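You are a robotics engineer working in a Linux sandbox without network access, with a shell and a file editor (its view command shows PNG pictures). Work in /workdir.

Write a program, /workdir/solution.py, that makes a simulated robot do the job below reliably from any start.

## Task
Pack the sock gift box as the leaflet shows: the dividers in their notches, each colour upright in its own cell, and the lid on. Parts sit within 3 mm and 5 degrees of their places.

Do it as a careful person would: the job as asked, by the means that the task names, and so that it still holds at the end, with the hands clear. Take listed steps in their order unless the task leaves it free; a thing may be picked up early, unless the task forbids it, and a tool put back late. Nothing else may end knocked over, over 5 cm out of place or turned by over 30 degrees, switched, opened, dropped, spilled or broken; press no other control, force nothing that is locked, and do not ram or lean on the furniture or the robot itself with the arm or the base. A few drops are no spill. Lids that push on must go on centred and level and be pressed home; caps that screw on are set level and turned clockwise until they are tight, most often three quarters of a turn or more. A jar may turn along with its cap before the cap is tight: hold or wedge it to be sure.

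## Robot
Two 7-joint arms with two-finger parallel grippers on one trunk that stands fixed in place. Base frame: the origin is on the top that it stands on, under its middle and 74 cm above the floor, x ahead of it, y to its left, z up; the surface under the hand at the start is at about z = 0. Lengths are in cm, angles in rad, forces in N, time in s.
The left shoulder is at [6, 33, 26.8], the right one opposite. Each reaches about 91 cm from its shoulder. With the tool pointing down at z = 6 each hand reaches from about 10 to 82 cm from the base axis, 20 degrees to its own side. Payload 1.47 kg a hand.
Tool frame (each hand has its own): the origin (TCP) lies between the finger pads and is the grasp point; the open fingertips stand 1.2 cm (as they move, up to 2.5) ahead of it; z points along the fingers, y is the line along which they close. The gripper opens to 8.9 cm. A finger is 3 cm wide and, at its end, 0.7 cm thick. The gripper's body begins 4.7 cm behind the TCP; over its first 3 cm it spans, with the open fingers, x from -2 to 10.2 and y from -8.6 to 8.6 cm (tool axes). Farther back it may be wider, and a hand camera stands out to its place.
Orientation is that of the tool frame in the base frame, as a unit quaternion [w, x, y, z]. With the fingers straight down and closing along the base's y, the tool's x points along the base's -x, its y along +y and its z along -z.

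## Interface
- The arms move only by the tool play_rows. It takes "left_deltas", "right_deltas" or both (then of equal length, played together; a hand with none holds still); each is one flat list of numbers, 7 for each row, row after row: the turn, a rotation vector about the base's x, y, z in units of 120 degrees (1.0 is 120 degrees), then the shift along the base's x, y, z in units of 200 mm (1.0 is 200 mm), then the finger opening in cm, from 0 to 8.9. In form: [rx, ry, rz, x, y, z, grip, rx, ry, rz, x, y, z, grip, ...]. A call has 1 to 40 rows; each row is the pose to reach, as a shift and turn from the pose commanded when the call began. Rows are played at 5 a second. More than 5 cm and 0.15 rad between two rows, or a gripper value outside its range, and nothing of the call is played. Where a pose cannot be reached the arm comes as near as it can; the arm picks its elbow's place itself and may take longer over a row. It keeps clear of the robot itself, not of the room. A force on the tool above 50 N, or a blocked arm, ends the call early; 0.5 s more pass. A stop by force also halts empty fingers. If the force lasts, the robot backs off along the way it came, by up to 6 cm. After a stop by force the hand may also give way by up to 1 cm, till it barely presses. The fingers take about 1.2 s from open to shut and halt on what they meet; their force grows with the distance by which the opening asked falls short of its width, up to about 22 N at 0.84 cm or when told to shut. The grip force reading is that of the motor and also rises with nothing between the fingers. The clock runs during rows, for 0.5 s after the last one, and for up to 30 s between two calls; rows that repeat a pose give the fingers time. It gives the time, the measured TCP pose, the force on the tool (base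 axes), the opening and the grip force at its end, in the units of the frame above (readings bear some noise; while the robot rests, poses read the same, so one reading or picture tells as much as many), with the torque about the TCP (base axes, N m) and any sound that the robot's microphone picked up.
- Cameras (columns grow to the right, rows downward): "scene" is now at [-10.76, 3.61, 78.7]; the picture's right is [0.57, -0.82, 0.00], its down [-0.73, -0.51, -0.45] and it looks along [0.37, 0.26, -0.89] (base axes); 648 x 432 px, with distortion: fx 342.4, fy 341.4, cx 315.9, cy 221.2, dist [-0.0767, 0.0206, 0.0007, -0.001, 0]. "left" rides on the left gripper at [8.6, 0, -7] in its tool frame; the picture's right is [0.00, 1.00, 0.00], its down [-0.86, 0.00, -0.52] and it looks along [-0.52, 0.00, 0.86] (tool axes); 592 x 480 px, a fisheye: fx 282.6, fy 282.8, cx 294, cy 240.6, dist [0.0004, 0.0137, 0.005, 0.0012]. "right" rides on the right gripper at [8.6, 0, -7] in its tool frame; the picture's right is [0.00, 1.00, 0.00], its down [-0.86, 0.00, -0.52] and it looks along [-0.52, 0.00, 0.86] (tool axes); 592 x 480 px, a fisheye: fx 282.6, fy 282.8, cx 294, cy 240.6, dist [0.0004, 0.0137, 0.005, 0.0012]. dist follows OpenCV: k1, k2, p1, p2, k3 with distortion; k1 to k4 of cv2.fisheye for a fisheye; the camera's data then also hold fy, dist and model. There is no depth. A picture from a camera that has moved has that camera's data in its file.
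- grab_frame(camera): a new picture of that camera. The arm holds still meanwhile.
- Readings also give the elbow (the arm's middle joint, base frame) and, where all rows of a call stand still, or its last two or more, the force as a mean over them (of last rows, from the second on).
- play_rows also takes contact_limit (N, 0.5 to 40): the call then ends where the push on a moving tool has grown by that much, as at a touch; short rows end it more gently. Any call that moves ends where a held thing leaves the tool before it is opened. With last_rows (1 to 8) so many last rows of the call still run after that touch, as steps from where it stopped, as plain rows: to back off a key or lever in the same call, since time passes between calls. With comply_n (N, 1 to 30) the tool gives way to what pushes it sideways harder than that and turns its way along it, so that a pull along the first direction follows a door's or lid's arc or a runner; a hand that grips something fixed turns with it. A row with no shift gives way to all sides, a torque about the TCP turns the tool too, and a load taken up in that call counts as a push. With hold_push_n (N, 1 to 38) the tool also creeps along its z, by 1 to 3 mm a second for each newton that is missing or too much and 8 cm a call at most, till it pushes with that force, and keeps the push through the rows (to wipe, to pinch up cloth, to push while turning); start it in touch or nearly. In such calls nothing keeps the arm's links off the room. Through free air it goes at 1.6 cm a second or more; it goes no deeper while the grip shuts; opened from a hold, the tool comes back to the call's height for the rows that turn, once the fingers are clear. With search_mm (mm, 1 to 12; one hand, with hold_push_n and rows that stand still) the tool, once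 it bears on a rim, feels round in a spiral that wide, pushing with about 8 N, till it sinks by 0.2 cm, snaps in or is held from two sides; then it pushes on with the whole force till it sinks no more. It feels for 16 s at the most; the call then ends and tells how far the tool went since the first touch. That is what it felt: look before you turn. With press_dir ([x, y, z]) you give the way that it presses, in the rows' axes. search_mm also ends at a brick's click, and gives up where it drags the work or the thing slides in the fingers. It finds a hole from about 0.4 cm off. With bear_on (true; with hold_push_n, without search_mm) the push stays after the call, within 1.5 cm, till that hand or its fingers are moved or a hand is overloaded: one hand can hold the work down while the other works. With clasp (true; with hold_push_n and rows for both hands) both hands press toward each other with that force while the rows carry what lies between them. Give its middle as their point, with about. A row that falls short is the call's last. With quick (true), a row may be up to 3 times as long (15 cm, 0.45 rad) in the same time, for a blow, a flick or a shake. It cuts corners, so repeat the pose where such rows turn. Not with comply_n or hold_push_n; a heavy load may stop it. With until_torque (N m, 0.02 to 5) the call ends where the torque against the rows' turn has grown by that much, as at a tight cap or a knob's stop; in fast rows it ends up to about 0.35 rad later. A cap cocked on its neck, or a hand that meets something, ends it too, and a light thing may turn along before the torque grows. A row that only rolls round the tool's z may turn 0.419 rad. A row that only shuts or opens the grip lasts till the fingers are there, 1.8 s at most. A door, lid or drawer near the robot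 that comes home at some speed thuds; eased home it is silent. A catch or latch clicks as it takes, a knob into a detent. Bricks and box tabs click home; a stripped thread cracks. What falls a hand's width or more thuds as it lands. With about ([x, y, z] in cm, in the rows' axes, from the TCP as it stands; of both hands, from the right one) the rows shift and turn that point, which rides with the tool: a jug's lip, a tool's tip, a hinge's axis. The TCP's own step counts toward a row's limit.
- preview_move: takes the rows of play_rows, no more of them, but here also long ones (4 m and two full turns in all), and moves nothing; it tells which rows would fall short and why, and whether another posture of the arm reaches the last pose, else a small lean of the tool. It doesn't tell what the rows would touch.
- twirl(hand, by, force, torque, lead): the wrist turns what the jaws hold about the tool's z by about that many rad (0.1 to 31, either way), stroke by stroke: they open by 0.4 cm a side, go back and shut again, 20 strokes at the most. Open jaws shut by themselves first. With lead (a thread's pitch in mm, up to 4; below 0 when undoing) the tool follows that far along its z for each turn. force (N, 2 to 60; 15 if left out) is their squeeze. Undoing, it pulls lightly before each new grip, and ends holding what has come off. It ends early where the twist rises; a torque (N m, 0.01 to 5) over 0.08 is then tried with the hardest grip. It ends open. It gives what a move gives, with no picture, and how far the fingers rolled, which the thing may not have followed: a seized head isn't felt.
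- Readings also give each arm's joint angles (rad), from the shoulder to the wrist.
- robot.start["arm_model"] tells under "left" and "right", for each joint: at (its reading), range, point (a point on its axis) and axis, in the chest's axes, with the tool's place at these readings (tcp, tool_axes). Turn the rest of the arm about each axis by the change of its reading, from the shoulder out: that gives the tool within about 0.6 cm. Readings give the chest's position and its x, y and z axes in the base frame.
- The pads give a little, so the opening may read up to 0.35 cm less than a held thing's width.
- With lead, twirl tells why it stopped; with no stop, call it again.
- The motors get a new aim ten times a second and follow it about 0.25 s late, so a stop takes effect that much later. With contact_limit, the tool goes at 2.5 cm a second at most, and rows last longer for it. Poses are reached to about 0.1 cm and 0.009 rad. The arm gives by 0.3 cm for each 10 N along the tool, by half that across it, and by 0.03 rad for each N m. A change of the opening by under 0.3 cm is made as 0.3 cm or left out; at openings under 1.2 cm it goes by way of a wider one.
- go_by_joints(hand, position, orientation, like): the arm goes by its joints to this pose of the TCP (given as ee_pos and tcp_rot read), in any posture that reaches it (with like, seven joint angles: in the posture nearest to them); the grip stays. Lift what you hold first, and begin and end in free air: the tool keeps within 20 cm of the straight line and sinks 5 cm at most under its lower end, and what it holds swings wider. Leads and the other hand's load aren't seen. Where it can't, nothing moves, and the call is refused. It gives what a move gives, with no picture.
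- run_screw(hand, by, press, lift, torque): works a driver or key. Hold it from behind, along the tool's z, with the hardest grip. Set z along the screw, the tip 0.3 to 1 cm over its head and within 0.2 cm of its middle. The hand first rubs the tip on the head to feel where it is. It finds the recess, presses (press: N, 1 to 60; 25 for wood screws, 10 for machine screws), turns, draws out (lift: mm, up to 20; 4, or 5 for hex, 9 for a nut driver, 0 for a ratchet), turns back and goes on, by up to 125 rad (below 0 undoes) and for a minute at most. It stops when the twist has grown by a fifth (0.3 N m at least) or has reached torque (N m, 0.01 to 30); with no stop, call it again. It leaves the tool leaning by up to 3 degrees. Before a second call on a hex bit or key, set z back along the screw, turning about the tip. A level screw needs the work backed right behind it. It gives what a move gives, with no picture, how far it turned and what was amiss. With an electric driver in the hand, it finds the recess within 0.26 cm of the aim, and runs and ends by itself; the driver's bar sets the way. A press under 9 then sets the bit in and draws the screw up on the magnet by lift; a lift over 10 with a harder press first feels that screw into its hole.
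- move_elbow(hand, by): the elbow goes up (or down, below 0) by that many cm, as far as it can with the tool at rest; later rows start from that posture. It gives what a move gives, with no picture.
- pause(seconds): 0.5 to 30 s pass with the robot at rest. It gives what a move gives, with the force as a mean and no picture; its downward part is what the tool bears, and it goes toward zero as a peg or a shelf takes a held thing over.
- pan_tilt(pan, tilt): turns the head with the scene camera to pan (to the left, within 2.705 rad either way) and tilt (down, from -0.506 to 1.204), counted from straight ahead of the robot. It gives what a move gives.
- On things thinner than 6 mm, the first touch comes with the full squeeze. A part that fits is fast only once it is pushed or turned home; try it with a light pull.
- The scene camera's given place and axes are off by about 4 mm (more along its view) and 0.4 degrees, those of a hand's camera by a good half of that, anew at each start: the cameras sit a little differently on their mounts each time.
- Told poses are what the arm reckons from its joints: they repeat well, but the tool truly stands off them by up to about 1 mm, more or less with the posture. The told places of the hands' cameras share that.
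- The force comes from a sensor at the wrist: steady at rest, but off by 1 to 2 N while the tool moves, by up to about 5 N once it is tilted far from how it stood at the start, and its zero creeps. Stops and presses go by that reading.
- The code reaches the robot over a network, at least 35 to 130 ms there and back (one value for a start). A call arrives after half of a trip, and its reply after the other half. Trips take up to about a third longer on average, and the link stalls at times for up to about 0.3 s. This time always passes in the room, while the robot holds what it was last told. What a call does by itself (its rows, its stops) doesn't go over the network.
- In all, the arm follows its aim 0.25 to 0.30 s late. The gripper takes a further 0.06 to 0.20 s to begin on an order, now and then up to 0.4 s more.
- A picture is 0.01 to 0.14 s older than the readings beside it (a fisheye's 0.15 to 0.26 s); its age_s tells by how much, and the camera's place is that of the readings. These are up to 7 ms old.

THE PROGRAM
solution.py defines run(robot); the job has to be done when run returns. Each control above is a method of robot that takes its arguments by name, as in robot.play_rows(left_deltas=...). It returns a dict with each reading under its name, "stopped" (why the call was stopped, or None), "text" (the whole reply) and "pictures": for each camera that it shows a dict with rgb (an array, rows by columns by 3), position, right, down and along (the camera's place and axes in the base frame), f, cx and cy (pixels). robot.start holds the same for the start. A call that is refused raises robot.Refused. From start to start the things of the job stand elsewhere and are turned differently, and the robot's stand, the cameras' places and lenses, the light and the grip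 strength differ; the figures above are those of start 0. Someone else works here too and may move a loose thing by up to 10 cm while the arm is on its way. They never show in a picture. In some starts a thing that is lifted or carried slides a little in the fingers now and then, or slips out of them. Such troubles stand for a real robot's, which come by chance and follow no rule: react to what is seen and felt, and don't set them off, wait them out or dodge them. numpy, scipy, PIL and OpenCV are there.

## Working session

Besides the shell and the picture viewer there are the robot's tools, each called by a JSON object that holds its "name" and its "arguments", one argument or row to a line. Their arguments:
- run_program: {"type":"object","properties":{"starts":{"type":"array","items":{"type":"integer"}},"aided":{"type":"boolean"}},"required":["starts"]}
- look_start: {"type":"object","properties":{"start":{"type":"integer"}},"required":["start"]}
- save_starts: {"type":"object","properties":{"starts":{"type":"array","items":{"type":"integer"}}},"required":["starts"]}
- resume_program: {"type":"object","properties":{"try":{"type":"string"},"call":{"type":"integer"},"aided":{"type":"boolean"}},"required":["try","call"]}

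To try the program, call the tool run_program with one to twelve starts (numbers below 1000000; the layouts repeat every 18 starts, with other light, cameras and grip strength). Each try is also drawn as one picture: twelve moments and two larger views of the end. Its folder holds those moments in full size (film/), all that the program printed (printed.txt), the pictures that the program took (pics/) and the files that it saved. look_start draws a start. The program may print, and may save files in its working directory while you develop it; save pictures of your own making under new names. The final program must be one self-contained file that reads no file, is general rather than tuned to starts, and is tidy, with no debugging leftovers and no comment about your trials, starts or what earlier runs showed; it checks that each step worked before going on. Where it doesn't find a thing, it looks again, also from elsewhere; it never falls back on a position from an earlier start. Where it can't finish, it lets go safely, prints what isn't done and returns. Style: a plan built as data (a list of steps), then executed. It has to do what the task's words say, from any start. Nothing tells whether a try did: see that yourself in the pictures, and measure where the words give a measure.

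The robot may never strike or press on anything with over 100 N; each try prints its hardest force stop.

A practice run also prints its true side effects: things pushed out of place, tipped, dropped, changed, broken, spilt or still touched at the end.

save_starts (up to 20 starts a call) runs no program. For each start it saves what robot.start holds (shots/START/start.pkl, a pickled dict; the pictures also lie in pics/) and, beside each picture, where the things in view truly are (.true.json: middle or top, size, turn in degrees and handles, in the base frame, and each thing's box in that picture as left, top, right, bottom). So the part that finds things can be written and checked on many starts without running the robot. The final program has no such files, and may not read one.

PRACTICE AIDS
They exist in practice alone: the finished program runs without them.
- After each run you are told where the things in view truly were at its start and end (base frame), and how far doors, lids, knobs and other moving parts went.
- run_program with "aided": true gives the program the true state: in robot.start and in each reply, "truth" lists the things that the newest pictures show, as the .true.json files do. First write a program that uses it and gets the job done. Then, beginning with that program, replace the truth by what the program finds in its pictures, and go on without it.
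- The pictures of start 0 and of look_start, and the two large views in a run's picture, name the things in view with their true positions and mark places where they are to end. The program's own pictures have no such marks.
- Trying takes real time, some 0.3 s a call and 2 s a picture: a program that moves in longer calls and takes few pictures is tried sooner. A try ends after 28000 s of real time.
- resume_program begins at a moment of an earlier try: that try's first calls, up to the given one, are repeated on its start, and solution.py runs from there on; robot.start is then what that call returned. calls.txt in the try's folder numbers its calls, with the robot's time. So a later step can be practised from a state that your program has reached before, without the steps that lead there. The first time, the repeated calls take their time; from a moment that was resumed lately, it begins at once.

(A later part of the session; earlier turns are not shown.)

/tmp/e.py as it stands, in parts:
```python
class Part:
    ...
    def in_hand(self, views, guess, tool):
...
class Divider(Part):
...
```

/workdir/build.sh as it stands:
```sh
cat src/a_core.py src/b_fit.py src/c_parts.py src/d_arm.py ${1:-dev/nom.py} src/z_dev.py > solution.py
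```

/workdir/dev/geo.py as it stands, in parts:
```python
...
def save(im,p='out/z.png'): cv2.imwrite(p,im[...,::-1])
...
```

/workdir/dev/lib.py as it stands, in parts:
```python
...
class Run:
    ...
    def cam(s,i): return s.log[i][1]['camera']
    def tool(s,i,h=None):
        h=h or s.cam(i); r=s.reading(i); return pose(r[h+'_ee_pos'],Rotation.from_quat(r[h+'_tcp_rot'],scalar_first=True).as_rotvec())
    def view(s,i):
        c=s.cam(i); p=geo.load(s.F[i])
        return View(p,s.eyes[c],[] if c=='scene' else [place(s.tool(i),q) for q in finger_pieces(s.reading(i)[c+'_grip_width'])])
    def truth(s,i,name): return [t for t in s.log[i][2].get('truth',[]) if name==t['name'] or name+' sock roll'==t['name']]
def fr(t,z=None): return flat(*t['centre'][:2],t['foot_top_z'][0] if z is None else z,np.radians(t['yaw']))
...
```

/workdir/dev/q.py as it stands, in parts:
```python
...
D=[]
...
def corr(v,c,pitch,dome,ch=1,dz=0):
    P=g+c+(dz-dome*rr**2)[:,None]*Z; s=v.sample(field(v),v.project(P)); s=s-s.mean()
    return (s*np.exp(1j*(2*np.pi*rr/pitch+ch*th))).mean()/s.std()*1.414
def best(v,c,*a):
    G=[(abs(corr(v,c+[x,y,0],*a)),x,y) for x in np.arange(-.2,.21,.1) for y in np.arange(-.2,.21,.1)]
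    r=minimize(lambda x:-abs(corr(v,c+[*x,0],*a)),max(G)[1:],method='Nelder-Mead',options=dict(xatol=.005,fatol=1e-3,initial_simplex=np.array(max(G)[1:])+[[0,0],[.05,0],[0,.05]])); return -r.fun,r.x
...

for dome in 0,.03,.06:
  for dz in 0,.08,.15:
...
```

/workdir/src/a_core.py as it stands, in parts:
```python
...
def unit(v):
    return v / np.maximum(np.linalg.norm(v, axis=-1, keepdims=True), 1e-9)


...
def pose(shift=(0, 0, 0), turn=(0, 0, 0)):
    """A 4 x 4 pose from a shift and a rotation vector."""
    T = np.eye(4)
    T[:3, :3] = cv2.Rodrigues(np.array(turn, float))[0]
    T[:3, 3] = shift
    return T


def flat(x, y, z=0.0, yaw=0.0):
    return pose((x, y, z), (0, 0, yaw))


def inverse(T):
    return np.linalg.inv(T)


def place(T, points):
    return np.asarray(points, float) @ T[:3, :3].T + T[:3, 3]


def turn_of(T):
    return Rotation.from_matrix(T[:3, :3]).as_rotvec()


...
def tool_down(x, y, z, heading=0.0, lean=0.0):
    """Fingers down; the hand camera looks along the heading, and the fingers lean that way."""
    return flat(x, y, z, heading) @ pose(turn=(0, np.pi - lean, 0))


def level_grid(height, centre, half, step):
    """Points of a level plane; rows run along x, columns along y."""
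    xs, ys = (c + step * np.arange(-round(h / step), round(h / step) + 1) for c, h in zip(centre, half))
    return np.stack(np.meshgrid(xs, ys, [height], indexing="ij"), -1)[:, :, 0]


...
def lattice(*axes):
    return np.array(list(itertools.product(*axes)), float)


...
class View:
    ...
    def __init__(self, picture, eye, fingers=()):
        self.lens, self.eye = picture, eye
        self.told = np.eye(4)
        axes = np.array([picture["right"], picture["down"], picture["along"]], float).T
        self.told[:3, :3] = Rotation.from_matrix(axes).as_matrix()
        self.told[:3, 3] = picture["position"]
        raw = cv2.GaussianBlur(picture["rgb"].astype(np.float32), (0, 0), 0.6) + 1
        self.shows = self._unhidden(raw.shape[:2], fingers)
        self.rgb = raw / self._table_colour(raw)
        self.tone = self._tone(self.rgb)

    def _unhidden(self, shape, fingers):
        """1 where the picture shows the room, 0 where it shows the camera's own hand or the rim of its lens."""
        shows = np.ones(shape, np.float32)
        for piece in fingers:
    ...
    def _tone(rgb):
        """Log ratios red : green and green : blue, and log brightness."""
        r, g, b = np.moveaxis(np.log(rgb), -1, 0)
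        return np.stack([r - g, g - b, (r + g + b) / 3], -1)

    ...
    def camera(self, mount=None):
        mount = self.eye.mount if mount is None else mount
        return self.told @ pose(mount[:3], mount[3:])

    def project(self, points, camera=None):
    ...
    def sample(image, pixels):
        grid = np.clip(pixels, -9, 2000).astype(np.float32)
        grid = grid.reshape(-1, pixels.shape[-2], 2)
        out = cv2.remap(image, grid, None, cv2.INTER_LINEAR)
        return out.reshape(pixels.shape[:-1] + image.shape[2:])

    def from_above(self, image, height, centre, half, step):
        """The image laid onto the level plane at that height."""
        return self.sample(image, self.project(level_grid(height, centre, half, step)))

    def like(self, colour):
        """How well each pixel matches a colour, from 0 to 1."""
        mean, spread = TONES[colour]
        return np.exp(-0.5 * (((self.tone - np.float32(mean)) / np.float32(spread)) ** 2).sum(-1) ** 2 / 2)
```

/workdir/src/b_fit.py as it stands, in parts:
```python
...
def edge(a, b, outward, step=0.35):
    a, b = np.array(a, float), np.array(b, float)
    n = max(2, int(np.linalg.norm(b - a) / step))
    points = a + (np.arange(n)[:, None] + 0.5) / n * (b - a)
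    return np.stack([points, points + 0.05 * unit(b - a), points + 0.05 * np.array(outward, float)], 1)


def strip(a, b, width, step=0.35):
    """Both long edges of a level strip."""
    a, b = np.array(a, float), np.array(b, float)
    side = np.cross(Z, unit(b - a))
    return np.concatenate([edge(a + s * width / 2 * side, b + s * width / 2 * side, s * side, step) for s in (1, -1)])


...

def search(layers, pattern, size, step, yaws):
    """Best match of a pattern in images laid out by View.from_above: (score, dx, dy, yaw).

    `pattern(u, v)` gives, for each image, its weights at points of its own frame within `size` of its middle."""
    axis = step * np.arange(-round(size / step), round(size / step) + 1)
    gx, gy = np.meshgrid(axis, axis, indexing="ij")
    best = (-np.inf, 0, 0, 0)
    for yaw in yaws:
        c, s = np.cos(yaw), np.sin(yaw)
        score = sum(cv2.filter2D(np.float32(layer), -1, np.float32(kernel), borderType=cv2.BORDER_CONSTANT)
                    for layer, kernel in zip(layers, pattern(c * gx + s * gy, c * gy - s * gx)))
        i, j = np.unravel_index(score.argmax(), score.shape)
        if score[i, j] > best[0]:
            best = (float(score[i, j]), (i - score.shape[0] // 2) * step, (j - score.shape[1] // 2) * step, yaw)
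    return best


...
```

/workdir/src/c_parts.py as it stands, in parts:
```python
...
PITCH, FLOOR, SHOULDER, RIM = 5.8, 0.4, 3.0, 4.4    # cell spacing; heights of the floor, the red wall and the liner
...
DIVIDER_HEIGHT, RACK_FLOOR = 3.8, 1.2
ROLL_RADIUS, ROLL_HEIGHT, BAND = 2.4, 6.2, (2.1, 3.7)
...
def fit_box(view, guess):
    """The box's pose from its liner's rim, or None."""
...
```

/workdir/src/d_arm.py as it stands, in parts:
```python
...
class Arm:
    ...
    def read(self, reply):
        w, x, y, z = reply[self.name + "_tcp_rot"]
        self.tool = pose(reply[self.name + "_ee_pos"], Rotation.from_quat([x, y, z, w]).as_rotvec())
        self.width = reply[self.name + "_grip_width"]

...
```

```bash
cd /workdir && python - <<'E'
s=open('dev/q.py').read()
s=s[:s.index("for dome in 0")]+'''
B=[best(d[0],d[1],.59,0.,-1,0) for d in D]
ph=np.array([np.angle(corr(d[0],d[1]+[*b[1],0],.59,0,-1,0)) for b,d in zip(B,D)])
e=np.array([b[1][0]+1j*b[1][1] for b in B]); u=np.array([(d[4][0]+1j*d[4][1])/d[4][2] for d in D]); yaw=np.radians([d[2]['yaw'] for d in D])
print('phase vs yaw',abs(np.mean(np.exp(1j*(ph+yaw)))),abs(np.mean(np.exp(1j*(ph-yaw)))))
A=np.stack([np.exp(-1j*ph),u,np.ones(len(u))],1); c=np.linalg.lstsq(A,e,rcond=None)[0]; r=e-A@c
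print(c,np.abs(e).mean(),np.abs(r).mean(),np.sort(np.abs(r))[-5:])
for k in np.argsort(-np.abs(r))[:12]: print(D[k][5:],D[k][2]['name'],D[k][4],np.round(r[k],2),B[k][0])
'''
open('dev/q.py','w').write(s)
E
python dev/q.py
```

```text
83
phase vs yaw 0.9959771148153959 0.08004027481606962
[-0.027-0.006j  0.019+0.007j -0.048+0.001j] 0.11612280369440388 0.11013615876474595 [0.185 0.193 0.195 0.212 0.215]
('10_3', 108) red sock roll [ 2.33 21.01 16.81] (-0.04-0.21j) 0.8407998429882247
('10_3', 94) green sock roll [-3.39 18.51 12.82] (0.18+0.11j) 0.8900017740427131
('10_3', 108) yellow sock roll [-0.77 12.71 16.81] (0.08-0.18j) 0.8934457365265189
('10_3', 75) green sock roll [-9.84 13.16 12.83] (0.17+0.1j) 0.8329213162942998
('10_0', 109) red sock roll [ 6.66 22.42 16.79] 0.18j 0.8000663915225669
('10_0', 71) blue sock roll [ 1.   -9.06 16.81] (-0.15+0.1j) 0.84170199499229
('10_0', 63) blue sock roll [ 1.01 -9.07 16.81] (-0.14+0.09j) 0.8398383245011314
('10_0', 67) blue sock roll [ 1.01 -9.06 16.81] (-0.13+0.1j) 0.8349776928518774
('10_0', 41) red sock roll [ 6.37 16.65 16.8 ] (-0.02+0.16j) 0.8094544473018259
('10_0', 71) yellow sock roll [ 2.    2.14 16.81] (-0.12+0.1j) 0.8670743743134524
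('10_0', 41) blue sock roll [ 1.17 -3.25 16.8 ] (-0.11+0.11j) 0.847483304715101
('10_3', 89) yellow sock roll [-1.23  7.01 16.83] (0.1-0.12j) 0.9017318795136604
```

```bash
cd /workdir && python - <<'E'
s=open('src/a_core.py').read()
s=s.replace('''def turn_of(T):''','''def place_all(poses, points):
    """The points as each of many poses places them."""
    return points @ poses[:, :3, :3].transpose(0, 2, 1) + poses[:, None, :3, 3]


def changed(T, frame, changes):
    """T shifted and turned in that frame by each row of `changes`."""
    steps = np.tile(np.eye(4), (len(changes), 1, 1))
    steps[:, :3, 3], steps[:, :3, :3] = changes[:, :3], Rotation.from_rotvec(changes[:, 3:]).as_matrix()
    return frame @ steps @ inverse(frame) @ T


def turn_of(T):''')
s=s.replace('''        self.tone = self._tone(self.rgb)

''','''        self.tone = self._tone(self.rgb)
        bright = np.log(self.rgb.sum(-1))
        self.relief = (bright - cv2.GaussianBlur(bright, (0, 0), 3)) * self.shows

''')
s=s.replace("return np.exp(-0.5 * (((self.tone - np.float32(mean)) / np.float32(spread)) ** 2).sum(-1) ** 2 / 2)","return self.shows * np.exp(-(((self.tone - np.float32(mean)) / np.float32(spread)) ** 2).sum(-1) ** 2 / 4)")
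s=s.replace('''    def from_above(self''','''    def at(self, image, points):
        """The image's values where these points of the room show."""
        return self.sample(image, self.project(points))

    def from_above(self''')
s=s.replace("return self.sample(image, self.project(level_grid(height, centre, half, step)))","return self.at(image, level_grid(height, centre, half, step))")
open('src/a_core.py','w').write(s)
s=open('src/b_fit.py').read()
s=s.replace('''def search(''','''def sweep(score, guess, frame, spans, steps):
    """The best pose and its score, on a grid of shifts and turns in that frame and then on finer ones round the best."""
    counts, steps = np.round(np.divide(spans, steps)), np.array(steps, float)
    for _ in range(3):
        poses = changed(guess, frame, lattice(*(step * np.arange(-n, n + 1) for n, step in zip(counts, steps))))
        scores = score(poses)
        guess, counts, steps = poses[scores.argmax()], np.minimum(counts, 3), steps / 2.5
    return guess, scores.max()


def search(''')
open('src/b_fit.py','w').write(s)
s=open('src/c_parts.py').read()
s+='''

SPIRAL_PITCH = 0.59
TOP_DISC = np.array([p for p in level_grid(ROLL_HEIGHT, (0, 0), (2, 2), 0.16).reshape(-1, 3) if np.hypot(p[0], p[1]) < 1.75])
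SPIRAL = np.exp(1j * (2 * np.pi * np.hypot(*TOP_DISC.T[:2]) / SPIRAL_PITCH - np.arctan2(TOP_DISC[:, 1], TOP_DISC[:, 0])))


def spiral_match(view, poses):
    """How clearly the spiral shows on top of a roll at each pose, from 0 to 1."""
    seen = view.at(view.relief, place_all(poses, TOP_DISC))
    seen -= seen.mean(1, keepdims=True)
    return np.abs(seen @ SPIRAL) / np.sqrt(len(SPIRAL) / 2 * (seen ** 2 + 1e-5).sum(1))


def band_match(view, poses):
    """How sharply the colour changes at both edges of a roll's paper band, at each pose."""
    eye = place(inverse(poses[len(poses) // 2]), view.camera()[:3, 3])
    angles = np.arctan2(eye[1], eye[0]) + np.linspace(-0.6, 0.6, 7)

    def colour(side):
        heights = [height + side * inward * d for height, inward in zip(BAND, (1, -1)) for d in (0.06, 0.18, 0.3)]
        points = np.array([(ROLL_RADIUS * np.cos(a), ROLL_RADIUS * np.sin(a), z) for a in angles for z in heights])
        return view.at(view.tone, place_all(poses, points))[..., :2].mean(1)

    change = np.linalg.norm(colour(1) - colour(-1), axis=1)
    return change / change.max()


def divider_outline(length, eye):
    """A divider's top edge without the long one's notches, and what bounds it as seen from `eye`."""
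    h, half, side = DIVIDER_HEIGHT, length / 2, 0.15 * np.sign(eye[1])
    outline = [strip([c - 2.4, 0, h], [c + 2.4, 0, h], 0.3, 0.25) for c in np.arange(-half + 3.0, half - 2, PITCH)]
    if abs(eye[1]) > 3:
        outline.append(edge([-half, side, 0], [half, side, 0], -Z, 0.25))
        for s in (1, -1):
            y = -side if s * eye[0] > half else side
            outline.append(edge([s * half, y, 0.2], [s * half, y, h - 0.3], s * X, 0.25))
    for s in (1, -1):
        z = 0 if s * eye[0] > half else h
        outline.append(edge([s * half, -0.08, z], [s * half, 0.08, z], s * X, 0.019))
    return np.concatenate(outline)
'''
open('src/c_parts.py','w').write(s)
E
sh build.sh; cat > dev/q.py <<'E'
exec(open('dev/lib.py').read())
for r,i,n in ('10_3',124,'red'),('10_3',128,'red'),('10_3',146,'orange'),('10_3',150,'orange'),('10_0',128,'red'),('10_0',132,'red'),('10_0',134,'red'),('10_0',137,'red'),('10_0',140,'red'),(5,98,'white'),(5,100,'white'),(5,105,'white'):
    R=Run(r); v=R.view(i); t=R.truth(i,n)[0]; tool=R.tool(i); T=flat(*t['centre'][:2],t['centre'][2]-3.1); t0=time.time()
    T=sweep(lambda P:spiral_match(v,P),T,tool,(0,.3,0,0,0,0),(.1,.05,.1,1,1,1))[0]
    for w in 0,.5:
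        P,sc=sweep(lambda P:spiral_match(v,P)+w*band_match(v,P),T,tool,(.7,0,.7,0,.24,0),(.1,1,.1,1,.03,1))
        D=inverse(tool)@P@inverse(T)@tool
        print((r,i,n,t['tilt']) if w==0 else '',(place(P,3.1*Z)-t['centre'])@tool[:3,:3],np.degrees(turn_of(D))[1].round(1),round(sc,2),end=' ')
    print(round(time.time()-t0,2))
R=Run('10_1'); p=Divider('short',None,11.9)
v,w=R.view(59),R.view(61); tool=R.tool(59); g=tool@inverse(tool_down(-2.9,0,4.5))
B=fit_box(v,fr(R.truth(59,'sock box')[0])); B2=fit_box(w,B); w.told=B@inverse(B2)@w.told
for V in [v],[v,w],[w]:
    P,x,q=p.in_hand(V,g,tool); print(x,q,P[:3,3])
E
python dev/q.py
```

```text
('10_3', 124, 'red', 0) [-0.312 -0.02   0.342] 0.8 0.78  [-0.113 -0.02   0.228] 2.3 1.26 0.65
('10_3', 128, 'red', 0) [-0.358  0.088  0.308] 0.7 0.83  [-0.181  0.088  0.201] 1.9 1.31 0.47
('10_3', 146, 'orange', 0) [-0.225  0.012  0.255] 0.4 0.82  [-0.084  0.012  0.166] 1.2 1.31 0.47
('10_3', 150, 'orange', 0) [ 0.271 -0.07  -0.106] 1.0 0.77  [-0.053 -0.07   0.172] 1.0 1.26 0.46
('10_0', 128, 'red', 0) [ 0.053 -0.13   0.008] 0.3 0.78  [-0.141 -0.13   0.26 ] 2.1 1.27 0.52
('10_0', 132, 'red', 0) [-0.48  -0.058  0.414] 0.6 0.77  [ 0.461 -0.058 -0.082] 6.3 1.21 0.46
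('10_0', 134, 'red', 4) [0.815 0.1   0.227] 14.0 0.39  [-0.001  0.1    0.873] 12.9 0.82 0.45
('10_0', 137, 'red', 4) [-0.435 -0.042  0.39 ] -4.2 0.68  [-0.137 -0.042  0.277] -1.7 1.17 0.45
('10_0', 140, 'red', 3) [-0.608 -0.08   0.472] -2.8 0.77  [-0.112 -0.08   0.314] 2.2 1.22 0.47
(5, 98, 'white', 0) [-0.184  0.02   0.215] 0.4 0.74  [-0.039  0.02   0.114] 0.9 1.24 0.47
(5, 100, 'white', 0) [-0.461  0.05   0.367] -0.4 0.76  [-0.037  0.05   0.063] 1.1 1.25 0.51
(5, 105, 'white', 0) [-0.554  0.038  0.518] -0.6 0.77  [0.027 0.038 0.077] 0.7 1.27 0.63
[-0.073 -0.    -0.037 -0.009  0.   ] [1.] [26.783 25.61   5.08 ]
[-0.118 -0.007 -0.024  0.004 -0.001] [1.    0.721] [26.77  25.605  5.029]
[-0.118 -0.007 -0.022  0.004 -0.001] [0.721] [26.769 25.605  5.028]
```

```bash
cd /workdir && cat > dev/q.py <<'E'
exec(open('dev/lib.py').read())
ims=[]
for r in '10_3','10_0','10_1':
  R=Run(r); best={}
  for i in R.F:
    if R.cam(i)=='scene': continue
    for t in R.log[i][2]['truth']:
        if 'roll' in t['name'] and t['foot_top_z'][0]==0:
            p=R.log[i][2]['pictures'][R.cam(i)]; d=np.array(p['position'])-t['centre']; n=np.linalg.norm(d)
            if -d@p['along']/n>.6: best.setdefault(t['name'],[]).append((np.hypot(*d[:2])/n/n,i,t))
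  row=[]
  for n in sorted(best):
    _,i,t=max(best[n],key=lambda a:a[0]); v=R.view(i); T=fr(t); eye=v.camera()[:3,3]-T[:3,3]; a=np.arctan2(eye[1],eye[0])+np.linspace(-1,1,150)
    z=np.arange(6.2,0,-.025)
    P=T[:3,3]+np.stack([2.4*np.cos(a)+0*z[:,None],2.4*np.sin(a)+0*z[:,None],z[:,None]+0*a],-1)
    im=v.at(v.lens['rgb'],P); im=(255*(im/255.)**.7).astype(np.uint8)
    for k in range(1,6): cv2.line(im,(0,int((6.2-k)/.025)),(15,int((6.2-k)/.025)),(0,255,255))
    row.append(im)
  ims.append(np.hstack((row*2)[:8]))
geo.save(np.vstack(ims))
E
python dev/q.py
```

```text
(no output)
```

View /workdir/out/z.png

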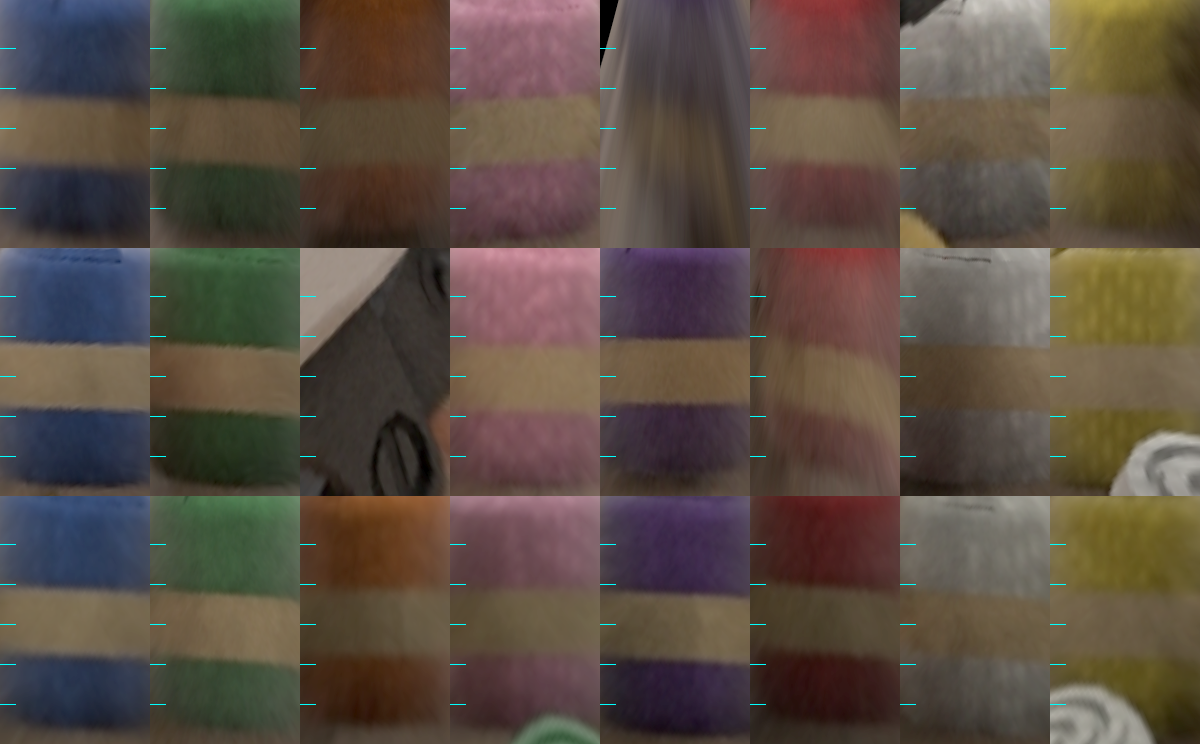

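```bash
cd /workdir && cat > dev/q.py <<'E'
exec(open('dev/lib.py').read())
def likeness(a,b):
    a=a-a.mean(-2,keepdims=True); b=b-b.mean(-2,keepdims=True)
    return (a*b).sum((-1,-2))/np.sqrt(((a*a).sum((-1,-2))+1e-6)*(b*b).sum((-1,-2)))
def held(v,guess,tool,v0,T0):
    eye=place(inverse(T0),v0.camera()[:3,3]); A=np.arctan2(eye[1],eye[0])+np.linspace(-.6,.6,5)
    side=np.array([(2.4*np.cos(a),2.4*np.sin(a),z) for a in A for z in np.arange(1.2,4.7,.12)])
    f=lambda v,P:(v.at(v.relief,place_all(P,TOP_DISC))[...,None],v.at(v.tone,place_all(P,side))[...,:2])
    ref=f(v0,T0[None])
    top=place(guess,ROLL_HEIGHT*Z); ray=unit(top-v.camera()[:3,3]); F=pose(top); y=tool[:3,1]; x=unit(np.cross(y,ray)); F[:3,:3]=np.c_[x,y,np.cross(x,y)]
    return sweep(lambda P:sum(map(likeness,f(v,P),ref))/2,guess,F,(.9,0,.75,0,.21,0),(.1,1,.15,1,.03,1))
for r,i0,I,n in ('10_3',124,[128],'red'),('10_3',146,[150],'orange'),('10_0',128,[132,134,137,140,143,146],'red'),(5,98,[100,105,107],'white'):
    R=Run(r); v0=R.view(i0); t=R.truth(i0,n)[0]; T0=fr(t); T0,sc=sweep(lambda P:spiral_match(v0,P),T0,T0,(1,1,0,0,0,0),(.1,.1,1,1,1,1))
    G=inverse(R.tool(i0))@T0; print(r,n,G[:3,3],sc); G[1,3]=0
    for i in I:
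      v=R.view(i); t=R.truth(i,n)[0]; tool=R.tool(i); t0=time.time()
      for d in (0,0,0),(.3,-.5,.1),(-.2,-.4,-.12):
        P,sc=held(v,tool@pose((d[0],0,d[1]),(0,d[2],0))@G,tool,v0,T0)
        D=inverse(tool)@P@inverse(G)
        print('  ',i,t['tilt'],(place(P,3.1*Z)-t['centre'])@tool[:3,:3],D[:3,3],np.degrees(turn_of(D))[1].round(1),round(sc,2),round(time.time()-t0,2))
E
python dev/q.py
```

```text
10_3 red [0.097 0.055 6.46 ] 0.7671388651403376
   128 0 [-0.03   0.066 -0.024] [0.007 0.    0.047] 0.3 0.92 0.32
   128 0 [-0.022  0.066 -0.024] [ 0.009 -0.     0.046] 0.4 0.92 0.54
   128 0 [-0.064  0.066  0.002] [-0.007 -0.     0.072] 0.0 0.92 0.74
10_3 orange [0.034 0.004 6.51 ] 0.8200759973701832
   150 0 [ 0.089 -0.043  0.016] [0.006 0.    0.026] 0.3 0.93 0.2
   150 0 [ 0.082 -0.043  0.023] [-0.003  0.     0.033] 0.3 0.93 0.42
   150 0 [ 0.071 -0.043  0.018] [0.004 0.    0.028] 0.0 0.93 0.63
10_0 red [-1.762 -0.087  6.267] 0.7730155374199558
   132 0 [ 0.053 -0.042 -0.058] [ 0.018  0.    -0.015] 0.0 0.92 0.2
   132 0 [ 0.057 -0.042 -0.066] [ 0.04   0.    -0.018] -0.3 0.92 0.41
   132 0 [ 0.042 -0.042 -0.064] [ 0.035 -0.    -0.013] -0.5 0.92 0.62
   134 4 [ 0.043 -0.098 -0.034] [ 0.058 -0.    -0.025] -0.3 0.88 0.29
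   134 4 [ 0.028 -0.098 -0.02 ] [ 0.046  0.    -0.01 ] -0.3 0.88 0.51
   134 4 [ 0.035 -0.098 -0.028] [ 0.043  0.    -0.021] -0.1 0.88 0.72
   137 4 [ 0.045 -0.039  0.016] [-0.001  0.    -0.001] 0.3 0.84 0.21
   137 4 [ 0.052 -0.039 -0.011] [ 0.04  -0.    -0.018] -0.3 0.85 0.42
   137 4 [ 0.04  -0.039  0.006] [ 0.017 -0.    -0.004] -0.1 0.85 0.62
   140 3 [ 0.076 -0.065 -0.074] [ 0.109 -0.    -0.038] -0.1 0.63 0.2
   140 3 [ 0.062 -0.065 -0.056] [ 0.09  -0.    -0.022] 0.0 0.63 0.39
   140 3 [ 0.066 -0.065 -0.054] [ 0.072 -0.    -0.027] 0.4 0.63 0.58
   143 1 [-0.044 -0.091 -0.018] [-0.002 -0.     0.059] -1.7 0.77 0.21
   143 1 [-0.037 -0.091 -0.025] [ 0.008 -0.     0.052] -1.7 0.77 0.49
   143 1 [-0.056 -0.091 -0.004] [-0.017 -0.     0.072] -1.6 0.76 0.69
   146 2 [ 0.029 -0.083  0.045] [0.009 0.    0.047] -0.3 0.62 0.24
   146 2 [ 0.029 -0.083  0.052] [ 0.004 -0.     0.052] -0.3 0.62 0.46
   146 2 [ 0.034 -0.083  0.049] [0.002 0.    0.047] -0.1 0.62 0.67
5 white [-0.004  0.083  6.56 ] 0.7396989744457746
   100 0 [ 0.015 -0.017 -0.026] [-0.027  0.     0.024] -0.0 0.87 0.22
   100 0 [ 0.012 -0.017 -0.023] [-0.027  0.     0.027] -0.0 0.87 0.42
   100 0 [ 0.025 -0.017 -0.034] [-0.021 -0.     0.016] 0.1 0.87 0.62
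   105 0 [0.078 0.011 0.01 ] [-0.048 -0.     0.019] 0.1 0.9 0.2
   105 0 [0.086 0.011 0.007] [-0.037  0.     0.016] 0.1 0.9 0.48
   105 0 [0.09  0.011 0.001] [-0.04 -0.    0.01] 0.2 0.9 0.69
   107 0 [ 0.109  0.002 -0.064] [ 0.037 -0.    -0.034] 0.8 0.67 0.2
   107 0 [ 0.105  0.002 -0.061] [ 0.048  0.    -0.031] 0.5 0.67 0.42
   107 0 [ 0.103  0.002 -0.063] [ 0.057 -0.    -0.033] 0.3 0.67 0.62
```

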